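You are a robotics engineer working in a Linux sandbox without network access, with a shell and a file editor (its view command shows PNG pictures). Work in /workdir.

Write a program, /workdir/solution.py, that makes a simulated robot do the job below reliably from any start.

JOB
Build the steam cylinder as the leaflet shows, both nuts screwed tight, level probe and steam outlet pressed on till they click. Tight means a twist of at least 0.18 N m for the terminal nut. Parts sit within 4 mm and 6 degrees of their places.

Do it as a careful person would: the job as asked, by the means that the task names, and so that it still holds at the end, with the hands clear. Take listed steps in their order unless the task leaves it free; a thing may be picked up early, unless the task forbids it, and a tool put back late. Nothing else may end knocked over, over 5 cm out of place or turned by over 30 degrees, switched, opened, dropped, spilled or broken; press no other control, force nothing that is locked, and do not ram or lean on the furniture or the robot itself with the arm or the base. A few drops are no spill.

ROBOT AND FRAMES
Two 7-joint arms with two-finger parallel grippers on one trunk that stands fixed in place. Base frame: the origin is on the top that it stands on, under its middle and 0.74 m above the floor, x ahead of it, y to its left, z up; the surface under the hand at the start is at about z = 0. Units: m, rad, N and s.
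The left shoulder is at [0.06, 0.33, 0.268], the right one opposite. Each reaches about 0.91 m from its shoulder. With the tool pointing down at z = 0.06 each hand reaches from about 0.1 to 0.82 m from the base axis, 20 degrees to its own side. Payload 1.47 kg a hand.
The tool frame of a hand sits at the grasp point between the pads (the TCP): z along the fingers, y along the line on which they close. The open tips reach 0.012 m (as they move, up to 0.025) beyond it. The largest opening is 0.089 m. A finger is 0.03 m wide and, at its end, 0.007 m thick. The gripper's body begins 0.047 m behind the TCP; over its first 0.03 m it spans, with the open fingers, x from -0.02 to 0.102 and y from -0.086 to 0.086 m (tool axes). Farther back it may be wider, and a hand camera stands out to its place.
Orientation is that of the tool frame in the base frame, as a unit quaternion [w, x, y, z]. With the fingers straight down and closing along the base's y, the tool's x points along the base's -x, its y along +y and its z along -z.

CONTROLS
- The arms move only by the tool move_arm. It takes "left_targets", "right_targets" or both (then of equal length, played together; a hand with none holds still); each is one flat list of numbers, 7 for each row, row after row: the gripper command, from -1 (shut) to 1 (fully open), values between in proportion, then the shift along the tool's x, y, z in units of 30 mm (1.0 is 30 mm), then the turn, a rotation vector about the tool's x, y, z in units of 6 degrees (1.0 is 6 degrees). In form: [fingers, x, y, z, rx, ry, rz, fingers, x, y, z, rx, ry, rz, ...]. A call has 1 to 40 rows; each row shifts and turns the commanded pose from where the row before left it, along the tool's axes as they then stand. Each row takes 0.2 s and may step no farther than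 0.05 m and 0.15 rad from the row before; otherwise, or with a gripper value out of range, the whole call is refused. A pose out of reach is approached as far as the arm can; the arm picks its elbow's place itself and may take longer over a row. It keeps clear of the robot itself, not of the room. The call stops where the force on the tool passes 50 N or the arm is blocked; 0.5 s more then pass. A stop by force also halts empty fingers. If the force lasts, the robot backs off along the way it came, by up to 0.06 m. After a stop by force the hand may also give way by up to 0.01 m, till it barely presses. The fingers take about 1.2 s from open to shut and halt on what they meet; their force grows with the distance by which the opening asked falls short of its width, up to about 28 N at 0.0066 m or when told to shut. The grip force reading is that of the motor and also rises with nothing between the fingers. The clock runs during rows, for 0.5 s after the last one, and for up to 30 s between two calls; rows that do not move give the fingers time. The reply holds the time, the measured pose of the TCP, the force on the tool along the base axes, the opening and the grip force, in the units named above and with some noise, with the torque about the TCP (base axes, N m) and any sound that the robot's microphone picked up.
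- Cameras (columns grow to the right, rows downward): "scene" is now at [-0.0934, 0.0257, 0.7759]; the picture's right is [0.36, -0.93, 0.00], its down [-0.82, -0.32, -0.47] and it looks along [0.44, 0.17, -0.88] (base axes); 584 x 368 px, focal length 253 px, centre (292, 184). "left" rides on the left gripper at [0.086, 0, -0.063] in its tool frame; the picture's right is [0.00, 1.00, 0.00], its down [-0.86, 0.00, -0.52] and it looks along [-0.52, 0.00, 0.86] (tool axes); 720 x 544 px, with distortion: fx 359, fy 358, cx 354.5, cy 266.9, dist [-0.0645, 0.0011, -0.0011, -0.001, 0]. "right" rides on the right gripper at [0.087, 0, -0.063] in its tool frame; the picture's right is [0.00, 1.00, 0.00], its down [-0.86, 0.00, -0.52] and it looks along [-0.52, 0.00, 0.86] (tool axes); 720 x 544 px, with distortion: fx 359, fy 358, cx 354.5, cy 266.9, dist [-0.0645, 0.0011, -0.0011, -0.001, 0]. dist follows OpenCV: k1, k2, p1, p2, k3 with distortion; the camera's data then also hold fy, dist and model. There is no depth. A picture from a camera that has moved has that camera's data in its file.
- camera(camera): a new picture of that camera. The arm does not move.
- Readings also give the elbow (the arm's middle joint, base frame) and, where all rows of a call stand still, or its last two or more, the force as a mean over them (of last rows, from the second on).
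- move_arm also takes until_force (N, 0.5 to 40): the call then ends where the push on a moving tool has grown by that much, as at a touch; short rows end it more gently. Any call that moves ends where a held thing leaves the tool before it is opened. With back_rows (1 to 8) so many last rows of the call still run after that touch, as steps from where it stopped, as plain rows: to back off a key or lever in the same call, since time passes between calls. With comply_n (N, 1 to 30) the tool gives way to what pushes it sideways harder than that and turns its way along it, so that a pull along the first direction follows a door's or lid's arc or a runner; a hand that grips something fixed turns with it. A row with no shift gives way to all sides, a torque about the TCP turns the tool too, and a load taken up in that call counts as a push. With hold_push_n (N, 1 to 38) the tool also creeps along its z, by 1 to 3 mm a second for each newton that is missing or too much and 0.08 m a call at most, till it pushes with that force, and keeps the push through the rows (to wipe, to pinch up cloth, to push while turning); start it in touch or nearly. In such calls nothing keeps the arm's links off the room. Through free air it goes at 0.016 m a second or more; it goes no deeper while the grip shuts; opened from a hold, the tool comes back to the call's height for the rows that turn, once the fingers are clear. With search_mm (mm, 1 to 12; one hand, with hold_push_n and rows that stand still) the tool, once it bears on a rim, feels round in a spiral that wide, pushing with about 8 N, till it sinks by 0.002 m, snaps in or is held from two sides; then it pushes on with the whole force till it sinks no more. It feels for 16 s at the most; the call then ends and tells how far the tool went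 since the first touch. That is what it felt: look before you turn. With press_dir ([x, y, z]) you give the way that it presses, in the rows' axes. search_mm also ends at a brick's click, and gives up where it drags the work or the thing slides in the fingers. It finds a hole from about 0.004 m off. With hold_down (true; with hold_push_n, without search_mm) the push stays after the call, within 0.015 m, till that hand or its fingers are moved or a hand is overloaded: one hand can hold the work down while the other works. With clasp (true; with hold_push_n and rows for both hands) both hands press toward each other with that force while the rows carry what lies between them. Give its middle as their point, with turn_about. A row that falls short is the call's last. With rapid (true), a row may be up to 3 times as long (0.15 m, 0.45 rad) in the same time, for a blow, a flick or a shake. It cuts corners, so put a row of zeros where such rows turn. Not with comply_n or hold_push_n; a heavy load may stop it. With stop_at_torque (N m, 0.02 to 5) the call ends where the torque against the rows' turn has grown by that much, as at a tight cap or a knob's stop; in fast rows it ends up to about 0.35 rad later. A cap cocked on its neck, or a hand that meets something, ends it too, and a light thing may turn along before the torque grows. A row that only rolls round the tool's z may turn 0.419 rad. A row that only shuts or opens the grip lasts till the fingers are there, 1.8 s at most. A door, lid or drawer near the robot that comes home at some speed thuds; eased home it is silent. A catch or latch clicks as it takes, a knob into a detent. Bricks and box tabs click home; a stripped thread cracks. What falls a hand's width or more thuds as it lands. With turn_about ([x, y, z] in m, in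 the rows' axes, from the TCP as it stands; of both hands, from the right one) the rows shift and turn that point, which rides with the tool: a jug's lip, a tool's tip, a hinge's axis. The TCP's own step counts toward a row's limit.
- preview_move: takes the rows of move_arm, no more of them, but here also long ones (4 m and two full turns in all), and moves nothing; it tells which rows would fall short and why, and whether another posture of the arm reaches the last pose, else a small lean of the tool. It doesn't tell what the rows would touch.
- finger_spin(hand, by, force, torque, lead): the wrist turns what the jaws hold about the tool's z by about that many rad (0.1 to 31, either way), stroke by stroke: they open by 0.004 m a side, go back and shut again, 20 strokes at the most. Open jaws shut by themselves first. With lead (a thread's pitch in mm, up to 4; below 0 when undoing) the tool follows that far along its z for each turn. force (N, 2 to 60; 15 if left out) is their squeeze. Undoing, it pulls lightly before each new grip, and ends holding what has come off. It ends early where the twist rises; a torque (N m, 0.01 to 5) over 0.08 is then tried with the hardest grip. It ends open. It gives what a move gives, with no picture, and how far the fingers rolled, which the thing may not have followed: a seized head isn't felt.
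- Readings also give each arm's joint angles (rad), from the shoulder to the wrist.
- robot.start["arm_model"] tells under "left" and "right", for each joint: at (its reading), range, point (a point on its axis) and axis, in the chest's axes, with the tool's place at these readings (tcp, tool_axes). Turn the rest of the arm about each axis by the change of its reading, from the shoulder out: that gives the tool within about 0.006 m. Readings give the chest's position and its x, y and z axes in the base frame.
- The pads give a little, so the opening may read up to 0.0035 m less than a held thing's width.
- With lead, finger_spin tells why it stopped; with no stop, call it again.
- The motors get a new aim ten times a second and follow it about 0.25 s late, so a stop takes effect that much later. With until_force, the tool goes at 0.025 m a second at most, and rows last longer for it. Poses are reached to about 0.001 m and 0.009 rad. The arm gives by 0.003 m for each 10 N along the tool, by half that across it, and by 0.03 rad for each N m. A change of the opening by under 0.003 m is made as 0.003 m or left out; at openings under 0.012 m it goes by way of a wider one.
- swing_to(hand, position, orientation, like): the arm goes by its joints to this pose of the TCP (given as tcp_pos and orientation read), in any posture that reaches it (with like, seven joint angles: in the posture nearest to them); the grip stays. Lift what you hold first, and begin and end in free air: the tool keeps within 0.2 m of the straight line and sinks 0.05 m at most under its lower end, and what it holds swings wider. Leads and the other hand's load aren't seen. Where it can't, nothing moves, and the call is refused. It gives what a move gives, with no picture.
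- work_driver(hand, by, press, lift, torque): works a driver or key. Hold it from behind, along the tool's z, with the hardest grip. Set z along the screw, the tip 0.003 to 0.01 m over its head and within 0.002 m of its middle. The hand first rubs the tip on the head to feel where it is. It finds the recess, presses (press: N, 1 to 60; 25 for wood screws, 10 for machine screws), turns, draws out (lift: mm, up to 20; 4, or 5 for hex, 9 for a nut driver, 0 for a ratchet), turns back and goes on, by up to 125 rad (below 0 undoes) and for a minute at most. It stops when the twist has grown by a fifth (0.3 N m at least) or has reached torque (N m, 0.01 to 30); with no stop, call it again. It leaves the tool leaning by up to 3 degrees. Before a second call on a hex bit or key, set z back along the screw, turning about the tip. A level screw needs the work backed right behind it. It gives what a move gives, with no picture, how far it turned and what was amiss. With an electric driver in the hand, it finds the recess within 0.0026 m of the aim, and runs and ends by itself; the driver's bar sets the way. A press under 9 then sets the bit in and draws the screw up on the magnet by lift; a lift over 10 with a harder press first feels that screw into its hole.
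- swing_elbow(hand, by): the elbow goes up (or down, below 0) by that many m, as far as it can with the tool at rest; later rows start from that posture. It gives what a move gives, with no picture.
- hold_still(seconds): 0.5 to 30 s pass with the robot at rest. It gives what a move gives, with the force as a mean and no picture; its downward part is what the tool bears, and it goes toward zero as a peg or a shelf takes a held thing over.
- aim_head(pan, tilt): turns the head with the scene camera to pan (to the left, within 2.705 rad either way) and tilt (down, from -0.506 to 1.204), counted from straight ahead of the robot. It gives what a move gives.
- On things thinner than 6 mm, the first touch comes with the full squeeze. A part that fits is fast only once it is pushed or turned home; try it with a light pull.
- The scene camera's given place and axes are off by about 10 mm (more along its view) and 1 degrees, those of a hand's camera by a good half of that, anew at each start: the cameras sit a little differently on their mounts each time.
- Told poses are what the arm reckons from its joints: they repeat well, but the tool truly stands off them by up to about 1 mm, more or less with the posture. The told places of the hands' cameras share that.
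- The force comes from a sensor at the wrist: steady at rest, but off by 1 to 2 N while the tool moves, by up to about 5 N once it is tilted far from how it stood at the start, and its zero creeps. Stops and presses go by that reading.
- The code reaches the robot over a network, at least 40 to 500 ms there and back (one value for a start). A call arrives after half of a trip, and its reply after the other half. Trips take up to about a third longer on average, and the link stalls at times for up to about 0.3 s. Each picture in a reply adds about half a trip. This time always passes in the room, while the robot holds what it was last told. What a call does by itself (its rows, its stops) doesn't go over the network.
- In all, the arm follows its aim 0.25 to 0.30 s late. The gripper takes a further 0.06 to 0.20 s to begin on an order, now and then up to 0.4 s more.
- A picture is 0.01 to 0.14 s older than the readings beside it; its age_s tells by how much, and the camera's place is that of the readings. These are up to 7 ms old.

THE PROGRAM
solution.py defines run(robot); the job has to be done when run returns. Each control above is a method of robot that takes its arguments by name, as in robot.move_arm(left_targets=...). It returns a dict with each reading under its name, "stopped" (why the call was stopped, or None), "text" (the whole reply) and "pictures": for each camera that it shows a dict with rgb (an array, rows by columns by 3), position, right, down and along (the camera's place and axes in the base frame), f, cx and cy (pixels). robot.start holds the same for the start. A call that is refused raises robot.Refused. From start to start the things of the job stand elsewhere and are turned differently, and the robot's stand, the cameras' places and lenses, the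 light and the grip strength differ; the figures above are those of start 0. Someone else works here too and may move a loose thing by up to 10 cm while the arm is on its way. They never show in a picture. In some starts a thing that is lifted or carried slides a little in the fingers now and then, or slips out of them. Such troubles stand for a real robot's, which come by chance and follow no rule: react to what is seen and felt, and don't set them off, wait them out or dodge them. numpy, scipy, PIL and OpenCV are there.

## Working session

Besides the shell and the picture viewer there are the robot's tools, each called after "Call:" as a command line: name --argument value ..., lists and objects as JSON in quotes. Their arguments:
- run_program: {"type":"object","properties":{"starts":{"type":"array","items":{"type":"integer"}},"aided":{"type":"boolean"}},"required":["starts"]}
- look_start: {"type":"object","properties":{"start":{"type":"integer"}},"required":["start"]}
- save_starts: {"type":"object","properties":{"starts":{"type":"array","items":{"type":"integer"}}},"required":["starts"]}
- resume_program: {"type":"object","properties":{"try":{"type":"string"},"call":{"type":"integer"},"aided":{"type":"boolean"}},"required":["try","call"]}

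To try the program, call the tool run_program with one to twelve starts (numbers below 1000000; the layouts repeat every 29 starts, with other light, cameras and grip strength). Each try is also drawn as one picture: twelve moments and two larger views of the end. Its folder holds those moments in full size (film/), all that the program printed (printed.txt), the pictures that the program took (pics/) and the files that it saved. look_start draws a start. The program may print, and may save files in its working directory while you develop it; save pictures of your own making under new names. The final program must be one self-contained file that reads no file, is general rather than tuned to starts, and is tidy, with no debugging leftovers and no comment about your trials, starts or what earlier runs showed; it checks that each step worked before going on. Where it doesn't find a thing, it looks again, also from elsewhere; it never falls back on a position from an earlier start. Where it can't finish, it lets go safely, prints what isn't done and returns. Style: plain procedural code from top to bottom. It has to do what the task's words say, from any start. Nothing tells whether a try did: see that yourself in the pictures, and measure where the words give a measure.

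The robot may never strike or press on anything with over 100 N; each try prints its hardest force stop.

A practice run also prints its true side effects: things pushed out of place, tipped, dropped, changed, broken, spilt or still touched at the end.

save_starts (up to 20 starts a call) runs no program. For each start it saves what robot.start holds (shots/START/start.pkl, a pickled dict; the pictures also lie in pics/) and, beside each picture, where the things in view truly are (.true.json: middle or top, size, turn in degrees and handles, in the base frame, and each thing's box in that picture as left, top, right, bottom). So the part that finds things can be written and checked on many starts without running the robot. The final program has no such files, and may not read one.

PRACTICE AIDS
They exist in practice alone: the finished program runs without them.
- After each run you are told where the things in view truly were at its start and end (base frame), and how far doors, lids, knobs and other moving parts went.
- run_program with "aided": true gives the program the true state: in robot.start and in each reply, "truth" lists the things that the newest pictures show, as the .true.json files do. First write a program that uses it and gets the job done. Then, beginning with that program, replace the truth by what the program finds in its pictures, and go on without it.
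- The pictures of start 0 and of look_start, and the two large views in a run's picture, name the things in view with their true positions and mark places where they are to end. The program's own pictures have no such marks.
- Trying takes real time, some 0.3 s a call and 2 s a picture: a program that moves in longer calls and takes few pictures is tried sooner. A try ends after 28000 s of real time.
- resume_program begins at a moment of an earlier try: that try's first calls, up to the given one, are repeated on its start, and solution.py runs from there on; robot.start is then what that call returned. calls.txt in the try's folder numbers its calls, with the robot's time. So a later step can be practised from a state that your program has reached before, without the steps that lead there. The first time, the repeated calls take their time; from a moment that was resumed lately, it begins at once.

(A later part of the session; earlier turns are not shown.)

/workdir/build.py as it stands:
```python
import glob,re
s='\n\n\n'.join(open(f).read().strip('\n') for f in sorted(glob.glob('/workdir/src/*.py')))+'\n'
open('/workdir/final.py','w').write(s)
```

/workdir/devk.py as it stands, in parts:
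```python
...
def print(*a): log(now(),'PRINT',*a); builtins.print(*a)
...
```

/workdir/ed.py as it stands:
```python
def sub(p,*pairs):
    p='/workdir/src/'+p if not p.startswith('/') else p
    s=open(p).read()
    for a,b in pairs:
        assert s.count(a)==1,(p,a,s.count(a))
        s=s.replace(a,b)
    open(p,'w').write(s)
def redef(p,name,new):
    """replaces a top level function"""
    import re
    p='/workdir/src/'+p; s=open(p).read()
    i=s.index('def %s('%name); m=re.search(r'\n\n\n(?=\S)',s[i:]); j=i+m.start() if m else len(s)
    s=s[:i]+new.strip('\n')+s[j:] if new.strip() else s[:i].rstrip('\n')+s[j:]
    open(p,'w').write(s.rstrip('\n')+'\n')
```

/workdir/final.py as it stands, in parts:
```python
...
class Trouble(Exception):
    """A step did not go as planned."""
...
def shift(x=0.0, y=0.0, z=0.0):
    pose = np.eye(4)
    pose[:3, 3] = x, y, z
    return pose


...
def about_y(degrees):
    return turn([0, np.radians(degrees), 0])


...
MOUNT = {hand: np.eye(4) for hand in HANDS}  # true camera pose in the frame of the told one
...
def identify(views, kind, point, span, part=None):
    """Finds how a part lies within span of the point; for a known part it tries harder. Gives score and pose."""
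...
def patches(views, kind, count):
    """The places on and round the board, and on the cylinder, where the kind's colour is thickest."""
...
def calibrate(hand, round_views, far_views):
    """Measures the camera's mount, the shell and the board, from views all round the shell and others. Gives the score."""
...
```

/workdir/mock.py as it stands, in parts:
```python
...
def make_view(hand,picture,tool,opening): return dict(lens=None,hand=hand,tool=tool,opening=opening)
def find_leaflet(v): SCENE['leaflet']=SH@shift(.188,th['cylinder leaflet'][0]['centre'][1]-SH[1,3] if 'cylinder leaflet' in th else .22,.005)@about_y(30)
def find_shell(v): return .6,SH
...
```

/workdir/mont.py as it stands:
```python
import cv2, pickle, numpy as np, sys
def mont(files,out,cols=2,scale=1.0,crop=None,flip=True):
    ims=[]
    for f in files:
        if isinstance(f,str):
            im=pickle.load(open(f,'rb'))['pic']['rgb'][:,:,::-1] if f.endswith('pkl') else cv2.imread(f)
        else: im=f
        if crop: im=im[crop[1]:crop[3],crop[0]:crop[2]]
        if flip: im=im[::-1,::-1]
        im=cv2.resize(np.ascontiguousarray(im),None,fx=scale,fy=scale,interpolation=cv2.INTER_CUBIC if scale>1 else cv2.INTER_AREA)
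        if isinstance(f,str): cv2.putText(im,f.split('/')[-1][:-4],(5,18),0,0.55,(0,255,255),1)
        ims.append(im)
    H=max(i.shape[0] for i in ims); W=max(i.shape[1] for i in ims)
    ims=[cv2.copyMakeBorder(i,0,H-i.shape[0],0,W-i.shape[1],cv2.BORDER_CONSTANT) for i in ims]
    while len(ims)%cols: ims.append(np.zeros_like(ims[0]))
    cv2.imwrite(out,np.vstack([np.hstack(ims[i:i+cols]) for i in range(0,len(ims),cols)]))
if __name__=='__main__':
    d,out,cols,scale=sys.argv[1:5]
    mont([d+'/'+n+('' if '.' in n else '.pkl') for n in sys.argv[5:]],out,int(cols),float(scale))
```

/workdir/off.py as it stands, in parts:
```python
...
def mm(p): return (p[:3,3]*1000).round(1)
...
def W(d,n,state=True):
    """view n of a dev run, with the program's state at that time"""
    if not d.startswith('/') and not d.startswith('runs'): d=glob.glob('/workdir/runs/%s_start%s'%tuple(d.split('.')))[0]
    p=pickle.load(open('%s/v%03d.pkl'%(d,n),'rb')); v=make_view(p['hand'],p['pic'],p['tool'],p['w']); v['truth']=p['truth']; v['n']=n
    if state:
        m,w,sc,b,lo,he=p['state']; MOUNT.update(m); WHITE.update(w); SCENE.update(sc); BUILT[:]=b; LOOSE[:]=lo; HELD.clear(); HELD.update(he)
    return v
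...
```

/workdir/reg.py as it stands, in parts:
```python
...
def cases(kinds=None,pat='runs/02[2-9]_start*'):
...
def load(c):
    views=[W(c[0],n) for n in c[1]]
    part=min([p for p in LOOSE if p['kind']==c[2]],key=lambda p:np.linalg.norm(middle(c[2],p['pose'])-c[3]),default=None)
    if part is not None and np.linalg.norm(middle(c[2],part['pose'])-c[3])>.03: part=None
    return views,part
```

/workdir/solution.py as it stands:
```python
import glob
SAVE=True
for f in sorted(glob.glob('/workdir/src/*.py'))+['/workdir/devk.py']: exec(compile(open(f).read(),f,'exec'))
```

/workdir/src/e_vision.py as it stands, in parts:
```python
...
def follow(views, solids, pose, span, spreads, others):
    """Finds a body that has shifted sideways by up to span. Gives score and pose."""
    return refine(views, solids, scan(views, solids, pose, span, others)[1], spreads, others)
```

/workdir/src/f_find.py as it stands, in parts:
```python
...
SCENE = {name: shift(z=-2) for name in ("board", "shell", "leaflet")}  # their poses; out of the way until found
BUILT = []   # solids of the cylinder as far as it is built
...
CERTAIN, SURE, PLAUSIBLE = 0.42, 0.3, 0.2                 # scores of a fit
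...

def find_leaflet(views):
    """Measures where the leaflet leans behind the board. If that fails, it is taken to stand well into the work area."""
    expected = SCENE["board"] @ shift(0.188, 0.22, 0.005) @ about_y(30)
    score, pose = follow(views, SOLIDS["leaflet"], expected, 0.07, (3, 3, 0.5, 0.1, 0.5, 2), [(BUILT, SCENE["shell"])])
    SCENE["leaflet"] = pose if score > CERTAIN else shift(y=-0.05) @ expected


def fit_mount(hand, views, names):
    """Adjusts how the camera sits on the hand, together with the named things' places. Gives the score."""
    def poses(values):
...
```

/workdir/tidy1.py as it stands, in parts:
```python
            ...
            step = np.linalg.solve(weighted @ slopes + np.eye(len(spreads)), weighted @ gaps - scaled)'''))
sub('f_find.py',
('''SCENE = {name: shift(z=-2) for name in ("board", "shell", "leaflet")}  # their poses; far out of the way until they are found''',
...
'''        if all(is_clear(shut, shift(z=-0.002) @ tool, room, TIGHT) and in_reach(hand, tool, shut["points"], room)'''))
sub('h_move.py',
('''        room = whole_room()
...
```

```bash
cd /workdir; python3 - <<'E'
import glob,pickle,numpy as np
n=0;bad=0
for f in sorted(glob.glob('runs/0[34]*/state00.pkl')):
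    S=pickle.load(open(f,'rb'))[2]
    if 'leaflet' not in S: continue
    r=np.linalg.inv(S['board'])@S['leaflet']
    n+=1
    fb=abs(r[0,3]-.188)<.001 and abs(r[1,3]-.17)<.0005
    bad+=fb
    if fb or '041' in f: print(f,np.round(r[:3,3]*1000),fb)
print(n,bad)
E
sed -n 60,100p off.py
```

```text
runs/041_start1068/state00.pkl [187. 223.   6.] False
runs/041_start1069/state00.pkl [185. 216.   6.] False
runs/041_start1070/state00.pkl [185. 214.   6.] False
runs/041_start1071/state00.pkl [185. 212.   7.] False
runs/041_start1072/state00.pkl [194. 267.   6.] False
runs/041_start1073/state00.pkl [191. 204.   6.] False
runs/041_start1074/state00.pkl [186. 213.   7.] False
runs/041_start1075/state00.pkl [190. 201.   5.] False
runs/041_start1076/state00.pkl [194. 178.   6.] False
runs/041_start1077/state00.pkl [191. 170.   6.] False
runs/041_start1078/state00.pkl [184. 214.   6.] False
runs/041_start1079/state00.pkl [187. 202.   7.] False
46 0
    else: dy=0
    bad=np.linalg.norm(e)>2.5 or abs(tilt(pose)-t['tilt'])>5 or abs(dy)>4
    return '%s e%s tilt %.0f/%d dyaw %.1f'%(kind,e.round(1).tolist(),tilt(pose),t['tilt'],dy),bad
ALLK=['lid','gasket','bar','strainer','electrode','electrode','outlet','probe','washer','washer','nut','nut']
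def STATE(d):
    m,w,sc,lo=pickle.load(open('/workdir/st%s.pkl'%d[-2:],'rb')); MOUNT.update(m); WHITE.update(w); SCENE.update(sc); BUILT[:]=SOLIDS['shell']; LOOSE[:]=lo
def W(d,n,state=True):
    """view n of a dev run, with the program's state at that time"""
    if not d.startswith('/') and not d.startswith('runs'): d=glob.glob('/workdir/runs/%s_start%s'%tuple(d.split('.')))[0]
    p=pickle.load(open('%s/v%03d.pkl'%(d,n),'rb')); v=make_view(p['hand'],p['pic'],p['tool'],p['w']); v['truth']=p['truth']; v['n']=n
    if state:
        m,w,sc,b,lo,he=p['state']; MOUNT.update(m); WHITE.update(w); SCENE.update(sc); BUILT[:]=b; LOOSE[:]=lo; HELD.clear(); HELD.update(he)
    return v
def label(im,t): cv2.putText(im,str(t),(3,14),0,.5,(0,255,255),1); return im
```

```bash
cd /workdir; cat > t90.py <<'E'
exec(open('off.py').read())
for d in sorted(glob.glob('runs/03[2789]_start*'))+sorted(glob.glob('runs/041_start*')):
    try: m,w,sc,b,lo,_,_=pickle.load(open(d+'/state00.pkl','rb'))
    except Exception: continue
    if not os.path.exists(d+'/v008.pkl'): continue
    views=[W(d,n,False) for n in (1,2,7,8)]
    MOUNT.update(m); WHITE.update(w); SCENE.update(sc); BUILT[:]=b
    expected = SCENE["board"] @ shift(0.188, 0.22, 0.005) @ about_y(30)
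    score, pose = follow(views, SOLIDS["leaflet"], expected, 0.07, (3, 3, 0.5, 0.1, 0.5, 2), [(BUILT, SCENE["shell"])])
    print('%.2f'%score,end=' ')
E
python3 t90.py
```

```text
0.83 0.76 0.81 0.64 0.70 0.86 0.76 0.67 0.82 0.85 0.87 0.88 0.77 0.77 0.75 0.84 0.78 0.90 0.78 0.80 0.86 0.75 0.79 0.86 0.86 0.73 0.84 0.84 0.81 0.88 0.85 0.78 0.73 0.77 0.88 0.81 0.80 0.85 0.81 0.89 0.85 0.85 0.87 0.89 0.83 0.83 0.88 0.82 0.82 0.87 
```

```bash
cd /workdir; python3 - <<'E'
from ed import sub,redef
redef('f_find.py','find_leaflet','''
def find_leaflet(views):
    """Searches behind the board for the leaflet, which leans there. True if it is found."""
    start = SCENE["board"] @ shift(0.188, 0.22, 0.005) @ about_y(30)
    score, pose = follow(views, SOLIDS["leaflet"], start, 0.07, (3, 3, 0.5, 0.1, 0.5, 2), [(BUILT, SCENE["shell"])])
    if score > SURE:
        SCENE["leaflet"] = pose
    return score > SURE
''')
sub('h_move.py',('''            find_leaflet(views)
            return views
    raise Trouble("the cylinder shell was not found")''','''            if find_leaflet(views):
                return views
    raise Trouble("the cylinder shell or its leaflet was not found")'''))
sub('/workdir/mock.py',("if 'cylinder leaflet' in th else .22,.005)@about_y(30)","if 'cylinder leaflet' in th else .22,.005)@about_y(30); return True"))
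E
python3 mock.py 11 | tail -3; python3 mock.py 4 dev | tail -2; cat reg.py | head -30; (time python3 reg.py | tail -8) 2>&1
```

```text
   1182  44s outlet right y45 l-68 w23
The steam cylinder is built.
layout 11 robot time 1254 calls 548 cpu 45
The steam cylinder is built.
layout 4 robot time 1257 calls 548 cpu 46
# regression set of close identifications from dev runs
from off import *
import re
def cases(kinds=None,pat='runs/02[2-9]_start*'):
    for d in sorted(glob.glob(pat)):
        if not os.path.exists(d+'/log.txt'): continue
        for l in open(d+'/log.txt'):
            m=re.search(r'identify v([\d,]+) ([\d.]+) (\w+) \[([^\]]*)\] t(\S+) h(\S+) ERR \[([^\]]*)\] true t(\d+)',l)
            if m and (not kinds or m.group(3) in kinds):
                e=np.array(eval(m.group(7)))
                if np.linalg.norm(e)<15 and os.path.exists('%s/v%03d.pkl'%(d,int(m.group(1).split(',')[0]))):
                    yield d,[int(x) for x in m.group(1).split(',')],m.group(3),np.array(eval(m.group(4)))/1000,float(m.group(5)),int(m.group(8)),float(m.group(2))
def load(c):
    views=[W(c[0],n) for n in c[1]]
    part=min([p for p in LOOSE if p['kind']==c[2]],key=lambda p:np.linalg.norm(middle(c[2],p['pose'])-c[3]),default=None)
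    if part is not None and np.linalg.norm(middle(c[2],part['pose'])-c[3])>.03: part=None
    return views,part

real	0m0.541s
user	0m0.569s
sys	0m0.049s
```

```bash
cd /workdir; cat > t91.py <<'E'
import sys
s=open('off.py').read().replace("/workdir/src/*.py","/workdir/%s/*.py"%sys.argv[1]); exec(s)
s=open('reg.py').read().replace('from off import *',''); exec(s)
for c in list(cases(pat='runs/041_start107[27]')):
    views,part=load(c)
    sc,p=identify(views,c[2],c[3],0.014,part)
    print(c[2],'%.3f'%sc,mm(p))
v=[W('041.1072',n) for n in (3,4,5,6)]; f=[W('041.1072',n) for n in (1,2)]
MOUNT['left']=np.eye(4); print(calibrate('left',v,f),mm(MOUNT['left']),mm(SCENE['board']))
print([np.round(p*1000) for p in patches(f,'nut',2)])
E
python3 t91.py src_041 > a.txt & python3 t91.py src > b.txt; wait; diff a.txt b.txt && echo same; wc -l a.txt; tail -3 b.txt; python3 build.py; cp final.py solution.py; python3 -c "import ast;ast.parse(open('solution.py').read())"; rm -rf src_042; cp -r src src_042
```

```text
same
50 a.txt
outlet 0.443 [ 434.9 -140.7   31.5]
0.09854047062659563 [  -16.2  1024.4 -1710.1] [  6.7 -10.5   0. ]
[array([393.,  15.,  24.]), array([390., -18.,  24.])]
```

Call:
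run_program --starts '[244,245,246,247,248,249,250,251,252,253,254,255]'

```text
start 244: the program ran to its end; ended at 1471 s after 834 calls; force stops 0; side effects: none; picture: runs/042_start244/film.png
truly, at the start (base frame, m): tall strainer middle [0.51, 0.066, 0.066], turned 45.0 degrees; electrode middle [0.43, 0.018, 0.092], turned -90.0 degrees; electrode middle [0.43, -0.047, 0.092], turned -90.0 degrees; spacer bar middle [0.225, 0.18, 0.027], turned -90.0 degrees; rim gasket middle [0.27, 0.37, 0.025], turned -90.0 degrees; cylinder lid middle [0.44, 0.37, 0.024], turned -90.0 degrees; sealing washer middle [0.32, 0.02, 0.024], turned -90.0 degrees; sealing washer middle [0.32, -0.04, 0.024], turned -90.0 degrees; terminal nut middle [0.274, -0.203, 0.019], turned 162.0 degrees; terminal nut middle [0.15, -0.161, 0.007], turned -91.0 degrees; level probe middle [0.303, -0.075, 0.02], turned 1.0 degrees; steam outlet middle [0.246, -0.057, 0.027], turned 89.0 degrees; cylinder shell middle [0.355, 0.18, 0.081], turned -90.0 degrees; cylinder kit board middle [0.355, 0.18, 0.024], turned -90.0 degrees; cylinder leaflet middle [0.637, 0.395, 0.133], turned -90.0 degrees; blue work t-shirt middle [0.358, -0.358, 0.048], its own corners (two of the hem, then the upper outer ends) [[0.349, -0.265, 0.009], [0.377, -0.369, 0.006], [0.228, -0.278, 0.016], [0.417, -0.289, 0.005]], the middle of its top edge [0.325, -0.467, 0.009], 12% lying open
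truly, at the end (base frame, m): electrode middle [0.356, 0.13, 0.104], turned -90.0 degrees; electrode middle [0.355, 0.23, 0.104], turned -90.0 degrees; cylinder lid middle [0.356, 0.18, 0.154], turned -89.0 degrees; sealing washer middle [0.356, 0.13, 0.164], turned -69.0 degrees; sealing washer middle [0.355, 0.23, 0.164], turned -64.0 degrees; terminal nut middle [0.355, 0.23, 0.174], turned 171.0 degrees; terminal nut middle [0.355, 0.13, 0.174], turned 106.0 degrees; level probe middle [0.308, 0.179, 0.15], turned -10.0 degrees; steam outlet middle [0.356, 0.18, 0.173], turned -104.0 degrees; blue work t-shirt middle [0.358, -0.358, 0.048], its own corners (two of the hem, then the upper outer ends) [[0.349, -0.265, 0.009], [0.377, -0.369, 0.006], [0.228, -0.278, 0.016], [0.417, -0.289, 0.005]], the middle of its top edge [0.325, -0.467, 0.009], 12% lying open; white laundry tote middle [0.335, -0.366, 0.038], turned -180.0 degrees; red lead middle [0.381, 0.65, 0.003]; yellow lead middle [0.381, 0.698, 0.003]; green lead middle [0.381, 0.744, 0.003]; blue lead middle [0.381, 0.791, 0.003]; cylinder leaflet middle [0.637, 0.395, 0.133], turned -90.0 degrees
The steam cylinder is built.

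start 245: the program ran to its end; ended at 1811 s after 847 calls; force stops 0; side effects: none; picture: runs/042_start245/film.png
truly, at the start (base frame, m): tall strainer middle [0.481, -0.097, 0.066], turned 166.0 degrees; electrode middle [0.43, 0.018, 0.092], turned -90.0 degrees; electrode middle [0.43, -0.047, 0.092], turned -90.0 degrees; spacer bar middle [0.225, 0.18, 0.027], turned -90.0 degrees; rim gasket middle [0.27, 0.37, 0.025], turned -90.0 degrees; cylinder lid middle [0.44, 0.37, 0.024], turned -90.0 degrees; sealing washer middle [0.32, 0.02, 0.024], turned -90.0 degrees; sealing washer middle [0.32, -0.04, 0.024], turned -90.0 degrees; terminal nut middle [0.268, 0.036, 0.019], turned -143.0 degrees; terminal nut middle [0.207, -0.085, 0.019], turned 0.0 degrees; level probe middle [0.209, -0.145, 0.02], turned -57.0 degrees; steam outlet middle [0.213, -0.032, 0.027], turned 62.0 degrees; cylinder shell middle [0.355, 0.18, 0.081], turned -90.0 degrees; blue work t-shirt middle [0.358, -0.358, 0.048], its own corners (two of the hem, then the upper outer ends) [[0.349, -0.265, 0.009], [0.377, -0.368, 0.006], [0.228, -0.277, 0.016], [0.417, -0.289, 0.005]], the middle of its top edge [0.326, -0.467, 0.009], 12% lying open; cylinder kit board middle [0.355, 0.18, 0.024], turned -90.0 degrees; white laundry tote middle [0.335, -0.366, 0.038], turned -180.0 degrees
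truly, at the end (base frame, m): electrode middle [0.355, 0.13, 0.104], turned -91.0 degrees; electrode middle [0.355, 0.23, 0.104], turned -91.0 degrees; rim gasket middle [0.356, 0.18, 0.14], turned -133.0 degrees; cylinder lid middle [0.355, 0.18, 0.154], turned -90.0 degrees; sealing washer middle [0.355, 0.23, 0.164], turned -11.0 degrees; sealing washer middle [0.355, 0.13, 0.164], turned -83.0 degrees; terminal nut middle [0.355, 0.23, 0.174], turned -14.0 degrees; terminal nut middle [0.355, 0.131, 0.174], turned 22.0 degrees; level probe middle [0.307, 0.18, 0.151], turned 28.0 degrees; steam outlet middle [0.355, 0.18, 0.173], turned -104.0 degrees; blue work t-shirt middle [0.358, -0.358, 0.048], its own corners (two of the hem, then the upper outer ends) [[0.349, -0.265, 0.009], [0.377, -0.368, 0.006], [0.228, -0.277, 0.016], [0.417, -0.289, 0.005]], the middle of its top edge [0.326, -0.467, 0.009], 12% lying open; white laundry tote middle [0.335, -0.366, 0.038], turned -180.0 degrees; red lead middle [0.381, 0.651, 0.003]; yellow lead middle [0.381, 0.698, 0.003]; green lead middle [0.381, 0.745, 0.003]; blue lead middle [0.381, 0.791, 0.003]
Setback: the fingers missed the nut
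The steam cylinder is built.

start 246: the program ran to its end; ended at 1526 s after 741 calls; force stops 0; side effects: none; picture: runs/042_start246/film.png
truly, at the start (base frame, m): tall strainer middle [0.487, -0.28, 0.066], turned 124.0 degrees; electrode middle [0.43, -0.082, 0.092], turned -90.0 degrees; electrode middle [0.43, -0.147, 0.092], turned -90.0 degrees; spacer bar middle [0.225, 0.08, 0.027], turned -90.0 degrees; rim gasket middle [0.27, 0.27, 0.025], turned -90.0 degrees; cylinder lid middle [0.44, 0.27, 0.024], turned -90.0 degrees; sealing washer middle [0.32, -0.08, 0.024], turned -90.0 degrees; sealing washer middle [0.32, -0.14, 0.024], turned -90.0 degrees; terminal nut middle [0.282, -0.221, 0.019], turned -60.0 degrees; terminal nut middle [0.222, -0.022, 0.019], turned 135.0 degrees; level probe middle [0.208, -0.099, 0.02], turned -95.0 degrees; steam outlet middle [0.297, -0.29, 0.027], turned -114.0 degrees; cylinder shell middle [0.355, 0.08, 0.081], turned -90.0 degrees; cylinder kit board middle [0.355, 0.08, 0.024], turned -90.0 degrees; cylinder leaflet middle [0.647, 0.28, 0.133], turned -91.0 degrees; blue work t-shirt middle [0.358, -0.458, 0.048], its own corners (two of the hem, then the upper outer ends) [[0.349, -0.365, 0.009], [0.377, -0.468, 0.006], [0.228, -0.377, 0.016], [0.417, -0.389, 0.005]], the middle of its top edge [0.326, -0.567, 0.009], 12% lying open
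truly, at the end (base frame, m): electrode middle [0.355, 0.03, 0.104], turned -91.0 degrees; electrode middle [0.355, 0.13, 0.104], turned -91.0 degrees; rim gasket middle [0.356, 0.08, 0.14], turned -49.0 degrees; cylinder lid middle [0.356, 0.08, 0.154], turned -89.0 degrees; sealing washer middle [0.356, 0.03, 0.164], turned -63.0 degrees; sealing washer middle [0.355, 0.13, 0.164], turned -58.0 degrees; terminal nut middle [0.355, 0.03, 0.174], turned -43.0 degrees; terminal nut middle [0.355, 0.13, 0.174], turned 165.0 degrees; level probe middle [0.307, 0.079, 0.151], turned 70.0 degrees; steam outlet middle [0.356, 0.08, 0.173], turned -30.0 degrees; blue work t-shirt middle [0.358, -0.458, 0.048], its own corners (two of the hem, then the upper outer ends) [[0.349, -0.365, 0.009], [0.377, -0.468, 0.006], [0.228, -0.377, 0.016], [0.417, -0.389, 0.005]], the middle of its top edge [0.326, -0.567, 0.009], 12% lying open; white laundry tote middle [0.335, -0.466, 0.038], turned -180.0 degrees; red lead middle [0.381, 0.551, 0.003]; yellow lead middle [0.381, 0.598, 0.003]; green lead middle [0.381, 0.645, 0.003]; blue lead middle [0.381, 0.691, 0.003]
The steam cylinder is built.

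start 247: the program ran to its end; ended at 1428 s after 787 calls; force stops 0; side effects: none; picture: runs/042_start247/film.png
truly, at the start (base frame, m): tall strainer middle [0.347, -0.231, 0.066], turned 146.0 degrees; electrode middle [0.43, -0.032, 0.092], turned -90.0 degrees; electrode middle [0.43, -0.097, 0.092], turned -90.0 degrees; spacer bar middle [0.225, 0.13, 0.027], turned -90.0 degrees; rim gasket middle [0.27, 0.32, 0.025], turned -90.0 degrees; cylinder lid middle [0.44, 0.32, 0.024], turned -90.0 degrees; sealing washer middle [0.32, -0.03, 0.024], turned -90.0 degrees; sealing washer middle [0.32, -0.09, 0.024], turned -90.0 degrees; terminal nut middle [0.277, -0.068, 0.019], turned -54.0 degrees; terminal nut middle [0.208, 0.038, 0.019], turned -113.0 degrees; level probe middle [0.22, -0.067, 0.02], turned 47.0 degrees; steam outlet middle [0.179, -0.157, 0.022], turned -105.0 degrees; cylinder shell middle [0.355, 0.13, 0.081], turned -90.0 degrees; cylinder kit board middle [0.355, 0.13, 0.024], turned -90.0 degrees; blue work t-shirt middle [0.358, -0.408, 0.048], its own corners (two of the hem, then the upper outer ends) [[0.349, -0.315, 0.009], [0.377, -0.418, 0.006], [0.228, -0.327, 0.016], [0.417, -0.339, 0.005]], the middle of its top edge [0.326, -0.517, 0.009], 12% lying open; white laundry tote middle [0.335, -0.416, 0.038], turned -180.0 degrees
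truly, at the end (base frame, m): electrode middle [0.355, 0.08, 0.104], turned -91.0 degrees; electrode middle [0.355, 0.18, 0.104], turned -91.0 degrees; rim gasket middle [0.355, 0.13, 0.14], turned -103.0 degrees; cylinder lid middle [0.355, 0.13, 0.154], turned -90.0 degrees; sealing washer middle [0.355, 0.08, 0.164], turned -67.0 degrees; sealing washer middle [0.356, 0.18, 0.164], turned -67.0 degrees; terminal nut middle [0.355, 0.08, 0.174], turned -35.0 degrees; terminal nut middle [0.355, 0.18, 0.174], turned -125.0 degrees; level probe middle [0.307, 0.13, 0.15], turned 69.0 degrees; steam outlet middle [0.355, 0.13, 0.173], turned -116.0 degrees; blue work t-shirt middle [0.358, -0.408, 0.048], its own corners (two of the hem, then the upper outer ends) [[0.349, -0.315, 0.009], [0.377, -0.418, 0.006], [0.228, -0.327, 0.016], [0.417, -0.339, 0.005]], the middle of its top edge [0.326, -0.517, 0.009], 12% lying open; white laundry tote middle [0.335, -0.416, 0.038], turned -180.0 degrees; red lead middle [0.381, 0.601, 0.003]; yellow lead middle [0.381, 0.648, 0.003]; green lead middle [0.381, 0.695, 0.003]; blue lead middle [0.381, 0.741, 0.003]
Setback: the bar is no longer where it was
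The steam cylinder is built.

start 248: the program ran to its end; ended at 1698 s after 805 calls; force stops 0; side effects: none; picture: runs/042_start248/film.png
truly, at the start (base frame, m): tall strainer middle [0.465, -0.207, 0.066], turned 148.0 degrees; electrode middle [0.43, -0.032, 0.092], turned -90.0 degrees; electrode middle [0.43, -0.097, 0.092], turned -90.0 degrees; spacer bar middle [0.225, 0.13, 0.027], turned -90.0 degrees; rim gasket middle [0.27, 0.32, 0.025], turned -90.0 degrees; cylinder lid middle [0.44, 0.32, 0.024], turned -90.0 degrees; sealing washer middle [0.32, -0.03, 0.024], turned -90.0 degrees; sealing washer middle [0.32, -0.09, 0.024], turned -90.0 degrees; terminal nut middle [0.293, 0.019, 0.019], turned -169.0 degrees; terminal nut middle [0.296, -0.222, 0.019], turned 105.0 degrees; level probe middle [0.181, -0.085, 0.014], turned -125.0 degrees; steam outlet middle [0.118, -0.053, 0.015], turned 81.0 degrees; cylinder shell middle [0.355, 0.13, 0.081], turned -90.0 degrees; cylinder kit board middle [0.355, 0.13, 0.024], turned -90.0 degrees; blue work t-shirt middle [0.358, -0.408, 0.048], its own corners (two of the hem, then the upper outer ends) [[0.349, -0.315, 0.009], [0.377, -0.418, 0.006], [0.228, -0.327, 0.016], [0.417, -0.339, 0.005]], the middle of its top edge [0.326, -0.517, 0.009], 12% lying open; white laundry tote middle [0.335, -0.416, 0.038], turned -180.0 degrees
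truly, at the end (base frame, m): electrode middle [0.356, 0.18, 0.104], turned -90.0 degrees; electrode middle [0.355, 0.08, 0.104], turned -91.0 degrees; rim gasket middle [0.355, 0.131, 0.14], turned -95.0 degrees; cylinder lid middle [0.355, 0.13, 0.154], turned -90.0 degrees; sealing washer middle [0.355, 0.08, 0.164], turned -71.0 degrees; sealing washer middle [0.355, 0.18, 0.164], turned -75.0 degrees; terminal nut middle [0.355, 0.08, 0.174], turned 160.0 degrees; terminal nut middle [0.356, 0.18, 0.174], turned 140.0 degrees; level probe middle [0.307, 0.13, 0.15], turned -16.0 degrees; steam outlet middle [0.355, 0.13, 0.173], turned -58.0 degrees; blue work t-shirt middle [0.358, -0.408, 0.048], its own corners (two of the hem, then the upper outer ends) [[0.349, -0.315, 0.009], [0.377, -0.418, 0.006], [0.228, -0.327, 0.016], [0.417, -0.339, 0.005]], the middle of its top edge [0.326, -0.517, 0.009], 12% lying open; white laundry tote middle [0.335, -0.416, 0.038], turned -180.0 degrees; red lead middle [0.381, 0.601, 0.003]; yellow lead middle [0.381, 0.648, 0.003]; green lead middle [0.381, 0.695, 0.003]; blue lead middle [0.381, 0.741, 0.003]
The steam cylinder is built.

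start 249: the program ran to its end; ended at 1353 s after 765 calls; force stops 0; side effects: none; picture: runs/042_start249/film.png
truly, at the start (base frame, m): tall strainer middle [0.511, -0.081, 0.066], turned 153.0 degrees; electrode middle [0.43, -0.082, 0.092], turned -90.0 degrees; electrode middle [0.43, -0.147, 0.092], turned -90.0 degrees; spacer bar middle [0.225, 0.08, 0.027], turned -90.0 degrees; rim gasket middle [0.27, 0.27, 0.025], turned -90.0 degrees; cylinder lid middle [0.44, 0.27, 0.024], turned -90.0 degrees; sealing washer middle [0.32, -0.08, 0.024], turned -90.0 degrees; sealing washer middle [0.32, -0.14, 0.024], turned -90.0 degrees; terminal nut middle [0.296, -0.034, 0.019], turned 35.0 degrees; terminal nut middle [0.225, -0.021, 0.019], turned -122.0 degrees; level probe middle [0.17, -0.225, 0.008], turned 179.0 degrees; steam outlet middle [0.225, -0.15, 0.027], turned 117.0 degrees; cylinder shell middle [0.355, 0.08, 0.081], turned -90.0 degrees; cylinder kit board middle [0.355, 0.08, 0.024], turned -90.0 degrees; cylinder leaflet middle [0.637, 0.295, 0.133], turned -90.0 degrees; blue work t-shirt middle [0.358, -0.458, 0.048], its own corners (two of the hem, then the upper outer ends) [[0.349, -0.365, 0.009], [0.377, -0.468, 0.006], [0.228, -0.377, 0.016], [0.417, -0.389, 0.005]], the middle of its top edge [0.326, -0.567, 0.009], 12% lying open
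truly, at the end (base frame, m): electrode middle [0.355, 0.03, 0.104], turned -91.0 degrees; electrode middle [0.355, 0.13, 0.104], turned -91.0 degrees; rim gasket middle [0.356, 0.08, 0.14], turned -66.0 degrees; cylinder lid middle [0.355, 0.08, 0.154], turned -90.0 degrees; sealing washer middle [0.355, 0.13, 0.164], turned -76.0 degrees; sealing washer middle [0.355, 0.03, 0.164], turned -64.0 degrees; terminal nut middle [0.355, 0.13, 0.174], turned 138.0 degrees; terminal nut middle [0.355, 0.03, 0.174], turned -103.0 degrees; level probe middle [0.307, 0.08, 0.151], turned 161.0 degrees; steam outlet middle [0.355, 0.08, 0.173], turned -18.0 degrees; blue work t-shirt middle [0.358, -0.458, 0.048], its own corners (two of the hem, then the upper outer ends) [[0.349, -0.365, 0.009], [0.377, -0.468, 0.006], [0.228, -0.377, 0.016], [0.417, -0.389, 0.005]], the middle of its top edge [0.326, -0.567, 0.009], 12% lying open; white laundry tote middle [0.335, -0.466, 0.038], turned -180.0 degrees; red lead middle [0.381, 0.551, 0.003]; yellow lead middle [0.381, 0.598, 0.003]; green lead middle [0.381, 0.645, 0.003]; blue lead middle [0.381, 0.691, 0.003]
The steam cylinder is built.

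start 250: the program ran to its end; ended at 1661 s after 864 calls; force stops 0; side effects: none; picture: runs/042_start250/film.png
truly, at the start (base frame, m): tall strainer middle [0.472, 0.064, 0.066], turned 62.0 degrees; electrode middle [0.43, 0.018, 0.092], turned -90.0 degrees; electrode middle [0.43, -0.047, 0.092], turned -90.0 degrees; spacer bar middle [0.225, 0.18, 0.027], turned -90.0 degrees; rim gasket middle [0.27, 0.37, 0.025], turned -90.0 degrees; cylinder lid middle [0.44, 0.37, 0.024], turned -90.0 degrees; sealing washer middle [0.32, 0.02, 0.024], turned -90.0 degrees; sealing washer middle [0.32, -0.04, 0.024], turned -90.0 degrees; terminal nut middle [0.338, 0.062, 0.019], turned 57.0 degrees; terminal nut middle [0.331, -0.213, 0.019], turned -43.0 degrees; level probe middle [0.188, -0.081, 0.02], turned 81.0 degrees; steam outlet middle [0.27, -0.072, 0.027], turned -80.0 degrees; cylinder shell middle [0.355, 0.18, 0.081], turned -90.0 degrees; cylinder kit board middle [0.355, 0.18, 0.024], turned -90.0 degrees; cylinder leaflet middle [0.637, 0.395, 0.133], turned -90.0 degrees; blue work t-shirt middle [0.358, -0.358, 0.048], its own corners (two of the hem, then the upper outer ends) [[0.349, -0.265, 0.009], [0.377, -0.368, 0.006], [0.228, -0.277, 0.016], [0.417, -0.289, 0.005]], the middle of its top edge [0.326, -0.467, 0.009], 12% lying open
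truly, at the end (base frame, m): electrode middle [0.355, 0.131, 0.104], turned -91.0 degrees; electrode middle [0.354, 0.231, 0.104], turned -91.0 degrees; rim gasket middle [0.355, 0.18, 0.14], turned -134.0 degrees; cylinder lid middle [0.354, 0.18, 0.154], turned -90.0 degrees; sealing washer middle [0.354, 0.13, 0.164], turned -88.0 degrees; sealing washer middle [0.354, 0.23, 0.164], turned -67.0 degrees; terminal nut middle [0.355, 0.131, 0.174], turned 160.0 degrees; terminal nut middle [0.354, 0.231, 0.174], turned -53.0 degrees; level probe middle [0.306, 0.18, 0.15], turned 118.0 degrees; steam outlet middle [0.354, 0.18, 0.173], turned -107.0 degrees; blue work t-shirt middle [0.358, -0.358, 0.048], its own corners (two of the hem, then the upper outer ends) [[0.349, -0.265, 0.009], [0.377, -0.368, 0.006], [0.228, -0.277, 0.016], [0.417, -0.289, 0.005]], the middle of its top edge [0.326, -0.467, 0.009], 12% lying open; white laundry tote middle [0.335, -0.366, 0.038], turned -180.0 degrees; red lead middle [0.381, 0.651, 0.003]; yellow lead middle [0.381, 0.698, 0.003]; green lead middle [0.381, 0.745, 0.003]; blue lead middle [0.381, 0.791, 0.003]
Setback: the fingers missed the nut
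The steam cylinder is built.

start 251: the program ran to its end; ended at 1467 s after 823 calls; force stops 0; side effects: none; picture: runs/042_start251/film.png
truly, at the start (base frame, m): tall strainer middle [0.443, -0.182, 0.066], turned 93.0 degrees; electrode middle [0.43, 0.018, 0.092], turned -90.0 degrees; electrode middle [0.43, -0.047, 0.092], turned -90.0 degrees; spacer bar middle [0.225, 0.18, 0.027], turned -90.0 degrees; rim gasket middle [0.27, 0.37, 0.025], turned -90.0 degrees; cylinder lid middle [0.44, 0.37, 0.024], turned -90.0 degrees; sealing washer middle [0.32, 0.02, 0.024], turned -90.0 degrees; sealing washer middle [0.32, -0.04, 0.024], turned -90.0 degrees; terminal nut middle [0.24, 0.037, 0.019], turned -46.0 degrees; terminal nut middle [0.177, 0.236, 0.012], turned -41.0 degrees; level probe middle [0.312, -0.079, 0.02], turned 58.0 degrees; steam outlet middle [0.298, -0.218, 0.027], turned -40.0 degrees; cylinder leaflet middle [0.643, 0.434, 0.133], turned -89.0 degrees; red lead middle [0.381, 0.651, 0.003]; cylinder shell middle [0.355, 0.18, 0.081], turned -90.0 degrees; yellow lead middle [0.381, 0.698, 0.003]
truly, at the end (base frame, m): electrode middle [0.355, 0.13, 0.104], turned -91.0 degrees; electrode middle [0.354, 0.23, 0.104], turned -90.0 degrees; rim gasket middle [0.355, 0.179, 0.14], turned -130.0 degrees; cylinder lid middle [0.355, 0.179, 0.154], turned -90.0 degrees; sealing washer middle [0.354, 0.23, 0.164], turned -46.0 degrees; sealing washer middle [0.355, 0.13, 0.164], turned -76.0 degrees; terminal nut middle [0.354, 0.23, 0.174], turned -63.0 degrees; terminal nut middle [0.355, 0.13, 0.174], turned -127.0 degrees; level probe middle [0.307, 0.179, 0.15], turned 123.0 degrees; steam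 outlet middle [0.355, 0.179, 0.173], turned -104.0 degrees; blue work t-shirt middle [0.358, -0.358, 0.048], its own corners (two of the hem, then the upper outer ends) [[0.349, -0.265, 0.009], [0.377, -0.368, 0.006], [0.228, -0.277, 0.016], [0.417, -0.289, 0.005]], the middle of its top edge [0.326, -0.467, 0.009], 12% lying open; white laundry tote middle [0.335, -0.366, 0.038], turned -180.0 degrees; red lead middle [0.381, 0.651, 0.003]; yellow lead middle [0.381, 0.698, 0.003]; green lead middle [0.381, 0.745, 0.003]; blue lead middle [0.381, 0.791, 0.003]
The steam cylinder is built.

start 252: the program ran to its end; ended at 1412 s after 780 calls; force stops 0; side effects: none; picture: runs/042_start252/film.png
truly, at the start (base frame, m): tall strainer middle [0.511, -0.108, 0.066], turned -161.0 degrees; electrode middle [0.43, 0.068, 0.092], turned -90.0 degrees; electrode middle [0.43, 0.003, 0.092], turned -90.0 degrees; spacer bar middle [0.225, 0.23, 0.027], turned -90.0 degrees; rim gasket middle [0.27, 0.42, 0.025], turned -90.0 degrees; cylinder lid middle [0.44, 0.42, 0.024], turned -90.0 degrees; sealing washer middle [0.32, 0.07, 0.024], turned -90.0 degrees; sealing washer middle [0.32, 0.01, 0.024], turned -90.0 degrees; terminal nut middle [0.325, 0.117, 0.019], turned 176.0 degrees; terminal nut middle [0.202, 0.047, 0.019], turned -13.0 degrees; level probe middle [0.305, -0.158, 0.02], turned -166.0 degrees; steam outlet middle [0.214, -0.031, 0.027], turned 95.0 degrees; cylinder shell middle [0.355, 0.23, 0.081], turned -90.0 degrees; cylinder kit board middle [0.355, 0.23, 0.024], turned -90.0 degrees; cylinder leaflet middle [0.637, 0.445, 0.133], turned -90.0 degrees
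truly, at the end (base frame, m): electrode middle [0.355, 0.18, 0.104], turned -91.0 degrees; electrode middle [0.355, 0.28, 0.104], turned -91.0 degrees; rim gasket middle [0.356, 0.229, 0.14], turned -137.0 degrees; cylinder lid middle [0.355, 0.23, 0.154], turned -90.0 degrees; sealing washer middle [0.355, 0.28, 0.164], turned -51.0 degrees; terminal nut middle [0.355, 0.18, 0.174], turned -100.0 degrees; terminal nut middle [0.355, 0.28, 0.174], turned 47.0 degrees; level probe middle [0.307, 0.23, 0.151], turned -8.0 degrees; steam outlet middle [0.355, 0.23, 0.173], turned -113.0 degrees; blue work t-shirt middle [0.358, -0.308, 0.048], its own corners (two of the hem, then the upper outer ends) [[0.349, -0.215, 0.009], [0.377, -0.318, 0.006], [0.228, -0.227, 0.016], [0.417, -0.239, 0.005]], the middle of its top edge [0.326, -0.417, 0.009], 12% lying open; red plug middle [0.224, 0.688, 0.007], turned -90.0 degrees; red plug middle [0.224, 0.712, 0.007], turned -90.0 degrees; red lead middle [0.381, 0.701, 0.003]; white laundry tote middle [0.335, -0.316, 0.038], turned -180.0 degrees; yellow plug middle [0.224, 0.735, 0.007], turned -90.0 degrees; yellow lead middle [0.381, 0.748, 0.003]
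The steam cylinder is built.

start 253: the program ran to its end; ended at 1613 s after 721 calls; force stops 0; side effects: none; picture: runs/042_start253/film.png
truly, at the start (base frame, m): tall strainer middle [0.479, 0.154, 0.066], turned -97.0 degrees; electrode middle [0.43, 0.018, 0.092], turned -90.0 degrees; electrode middle [0.43, -0.047, 0.092], turned -90.0 degrees; spacer bar middle [0.225, 0.18, 0.027], turned -90.0 degrees; rim gasket middle [0.27, 0.37, 0.025], turned -90.0 degrees; cylinder lid middle [0.44, 0.37, 0.024], turned -90.0 degrees; sealing washer middle [0.32, 0.02, 0.024], turned -90.0 degrees; sealing washer middle [0.32, -0.04, 0.024], turned -90.0 degrees; terminal nut middle [0.275, -0.042, 0.019], turned -126.0 degrees; terminal nut middle [0.318, -0.163, 0.019], turned -4.0 degrees; level probe middle [0.207, -0.169, 0.02], turned -7.0 degrees; steam outlet middle [0.239, -0.124, 0.027], turned -176.0 degrees; cylinder leaflet middle [0.644, 0.402, 0.133], turned -90.0 degrees; cylinder shell middle [0.355, 0.18, 0.081], turned -90.0 degrees; cylinder kit board middle [0.355, 0.18, 0.024], turned -90.0 degrees; red lead middle [0.381, 0.65, 0.003]
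truly, at the end (base frame, m): electrode middle [0.355, 0.23, 0.104], turned -91.0 degrees; electrode middle [0.356, 0.13, 0.104], turned -91.0 degrees; cylinder lid middle [0.356, 0.18, 0.154], turned -89.0 degrees; sealing washer middle [0.356, 0.13, 0.164], turned -75.0 degrees; sealing washer middle [0.356, 0.23, 0.164], turned -71.0 degrees; terminal nut middle [0.355, 0.23, 0.174], turned -93.0 degrees; terminal nut middle [0.356, 0.13, 0.174], turned 19.0 degrees; level probe middle [0.308, 0.18, 0.151], turned 112.0 degrees; steam outlet middle [0.356, 0.18, 0.173], turned -109.0 degrees; blue work t-shirt middle [0.358, -0.358, 0.048], its own corners (two of the hem, then the upper outer ends) [[0.349, -0.265, 0.009], [0.377, -0.369, 0.006], [0.228, -0.278, 0.016], [0.417, -0.289, 0.005]], the middle of its top edge [0.325, -0.467, 0.009], 12% lying open; white laundry tote middle [0.335, -0.366, 0.038], turned -180.0 degrees; red lead middle [0.381, 0.65, 0.003]; yellow lead middle [0.381, 0.698, 0.003]; green lead middle [0.381, 0.744, 0.003]; blue lead middle [0.381, 0.791, 0.003]; cylinder leaflet middle [0.644, 0.402, 0.133], turned -90.0 degrees
The steam cylinder is built.

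start 254: the program ran to its end; ended at 1250 s after 717 calls; force stops 0; side effects: none; picture: runs/042_start254/film.png
truly, at the start (base frame, m): tall strainer middle [0.467, -0.099, 0.066], turned -52.0 degrees; electrode middle [0.43, 0.018, 0.092], turned -90.0 degrees; electrode middle [0.43, -0.047, 0.092], turned -90.0 degrees; spacer bar middle [0.225, 0.18, 0.027], turned -90.0 degrees; rim gasket middle [0.27, 0.37, 0.025], turned -90.0 degrees; cylinder lid middle [0.44, 0.37, 0.024], turned -90.0 degrees; sealing washer middle [0.32, 0.02, 0.024], turned -90.0 degrees; sealing washer middle [0.32, -0.04, 0.024], turned -90.0 degrees; terminal nut middle [0.223, -0.005, 0.019], turned -161.0 degrees; terminal nut middle [0.294, -0.187, 0.019], turned -113.0 degrees; level probe middle [0.186, 0.138, 0.02], turned 39.0 degrees; steam outlet middle [0.198, -0.072, 0.027], turned 116.0 degrees; cylinder shell middle [0.355, 0.18, 0.081], turned -90.0 degrees; cylinder kit board middle [0.355, 0.18, 0.024], turned -90.0 degrees; blue work t-shirt middle [0.358, -0.358, 0.048], its own corners (two of the hem, then the upper outer ends) [[0.349, -0.265, 0.009], [0.377, -0.369, 0.006], [0.228, -0.278, 0.016], [0.417, -0.289, 0.005]], the middle of its top edge [0.325, -0.467, 0.009], 12% lying open; white laundry tote middle [0.335, -0.366, 0.038], turned -180.0 degrees
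truly, at the end (base frame, m): electrode middle [0.355, 0.23, 0.104], turned -91.0 degrees; electrode middle [0.355, 0.13, 0.104], turned -91.0 degrees; rim gasket middle [0.356, 0.18, 0.14], turned -129.0 degrees; cylinder lid middle [0.355, 0.18, 0.154], turned -90.0 degrees; sealing washer middle [0.355, 0.23, 0.164], turned -30.0 degrees; sealing washer middle [0.355, 0.13, 0.164], turned -104.0 degrees; terminal nut middle [0.355, 0.13, 0.174], turned -137.0 degrees; terminal nut middle [0.355, 0.23, 0.174], turned -93.0 degrees; level probe middle [0.307, 0.18, 0.15], turned 86.0 degrees; steam outlet middle [0.355, 0.18, 0.173], turned -95.0 degrees; blue work t-shirt middle [0.358, -0.358, 0.048], its own corners (two of the hem, then the upper outer ends) [[0.349, -0.265, 0.009], [0.377, -0.369, 0.006], [0.228, -0.278, 0.016], [0.417, -0.289, 0.005]], the middle of its top edge [0.325, -0.467, 0.009], 12% lying open; white laundry tote middle [0.335, -0.366, 0.038], turned -180.0 degrees; red lead middle [0.381, 0.65, 0.003]; yellow lead middle [0.381, 0.698, 0.003]; green lead middle [0.381, 0.744, 0.003]; blue lead middle [0.381, 0.791, 0.003]
The steam cylinder is built.

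start 255: the program ran to its end; ended at 1459 s after 763 calls; force stops 0; side effects: none; picture: runs/042_start255/film.png
truly, at the start (base frame, m): tall strainer middle [0.471, 0.135, 0.066], turned -47.0 degrees; electrode middle [0.43, 0.018, 0.092], turned -90.0 degrees; electrode middle [0.43, -0.047, 0.092], turned -90.0 degrees; spacer bar middle [0.225, 0.18, 0.027], turned -90.0 degrees; rim gasket middle [0.27, 0.37, 0.025], turned -90.0 degrees; cylinder lid middle [0.44, 0.37, 0.024], turned -90.0 degrees; sealing washer middle [0.32, 0.02, 0.024], turned -90.0 degrees; sealing washer middle [0.32, -0.04, 0.024], turned -90.0 degrees; terminal nut middle [0.201, -0.137, 0.019], turned -165.0 degrees; terminal nut middle [0.275, -0.085, 0.019], turned 94.0 degrees; level probe middle [0.284, -0.032, 0.02], turned 110.0 degrees; steam outlet middle [0.2, -0.052, 0.027], turned 34.0 degrees; cylinder shell middle [0.355, 0.18, 0.081], turned -90.0 degrees; cylinder kit board middle [0.355, 0.18, 0.024], turned -90.0 degrees; cylinder leaflet middle [0.639, 0.437, 0.133], turned -89.0 degrees; blue work t-shirt middle [0.358, -0.358, 0.048], its own corners (two of the hem, then the upper outer ends) [[0.349, -0.265, 0.009], [0.377, -0.368, 0.006], [0.228, -0.277, 0.016], [0.417, -0.289, 0.005]], the middle of its top edge [0.326, -0.467, 0.009], 12% lying open
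truly, at the end (base frame, m): electrode middle [0.355, 0.129, 0.104], turned -90.0 degrees; electrode middle [0.355, 0.23, 0.104], turned -90.0 degrees; rim gasket middle [0.356, 0.179, 0.14], turned -132.0 degrees; cylinder lid middle [0.355, 0.179, 0.154], turned -89.0 degrees; sealing washer middle [0.355, 0.229, 0.164], turned -70.0 degrees; sealing washer middle [0.356, 0.13, 0.164], turned -80.0 degrees; terminal nut middle [0.355, 0.23, 0.174], turned -114.0 degrees; terminal nut middle [0.355, 0.129, 0.174], turned 114.0 degrees; level probe middle [0.307, 0.179, 0.15], turned 22.0 degrees; steam outlet middle [0.355, 0.179, 0.173], turned -103.0 degrees; blue work t-shirt middle [0.358, -0.358, 0.048], its own corners (two of the hem, then the upper outer ends) [[0.349, -0.265, 0.009], [0.377, -0.368, 0.006], [0.228, -0.277, 0.016], [0.417, -0.289, 0.005]], the middle of its top edge [0.326, -0.467, 0.009], 12% lying open; white laundry tote middle [0.335, -0.366, 0.038], turned -180.0 degrees; red lead middle [0.381, 0.651, 0.003]; yellow lead middle [0.381, 0.698, 0.003]; green lead middle [0.381, 0.745, 0.003]; blue lead middle [0.381, 0.791, 0.003]
The steam cylinder is built.
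```

```bash
cd /workdir; cp final.py final_042.py; ls runs/042_start245 runs/042_start245/film; grep -c finger_spin runs/042_start245/calls.txt; grep finger_spin runs/042_start245/calls.txt | cut -c1-250
```

```text
runs/042_start245:
calls.txt
film
film.png
pics
printed.txt
solution.py

runs/042_start245/film:
00_0s.png
01_56s.png
02_110s.png
03_185s.png
04_264s.png
05_421s.png
06_575s.png
07_836s.png
08_977s.png
09_1213s.png
10_1502s.png
11_1811s.png
6
567 1093.2 s finger_spin
569 1151.2 s finger_spin
571 1185.2 s finger_spin
625 1324.2 s finger_spin
627 1381.9 s finger_spin
629 1425.0 s finger_spin
```

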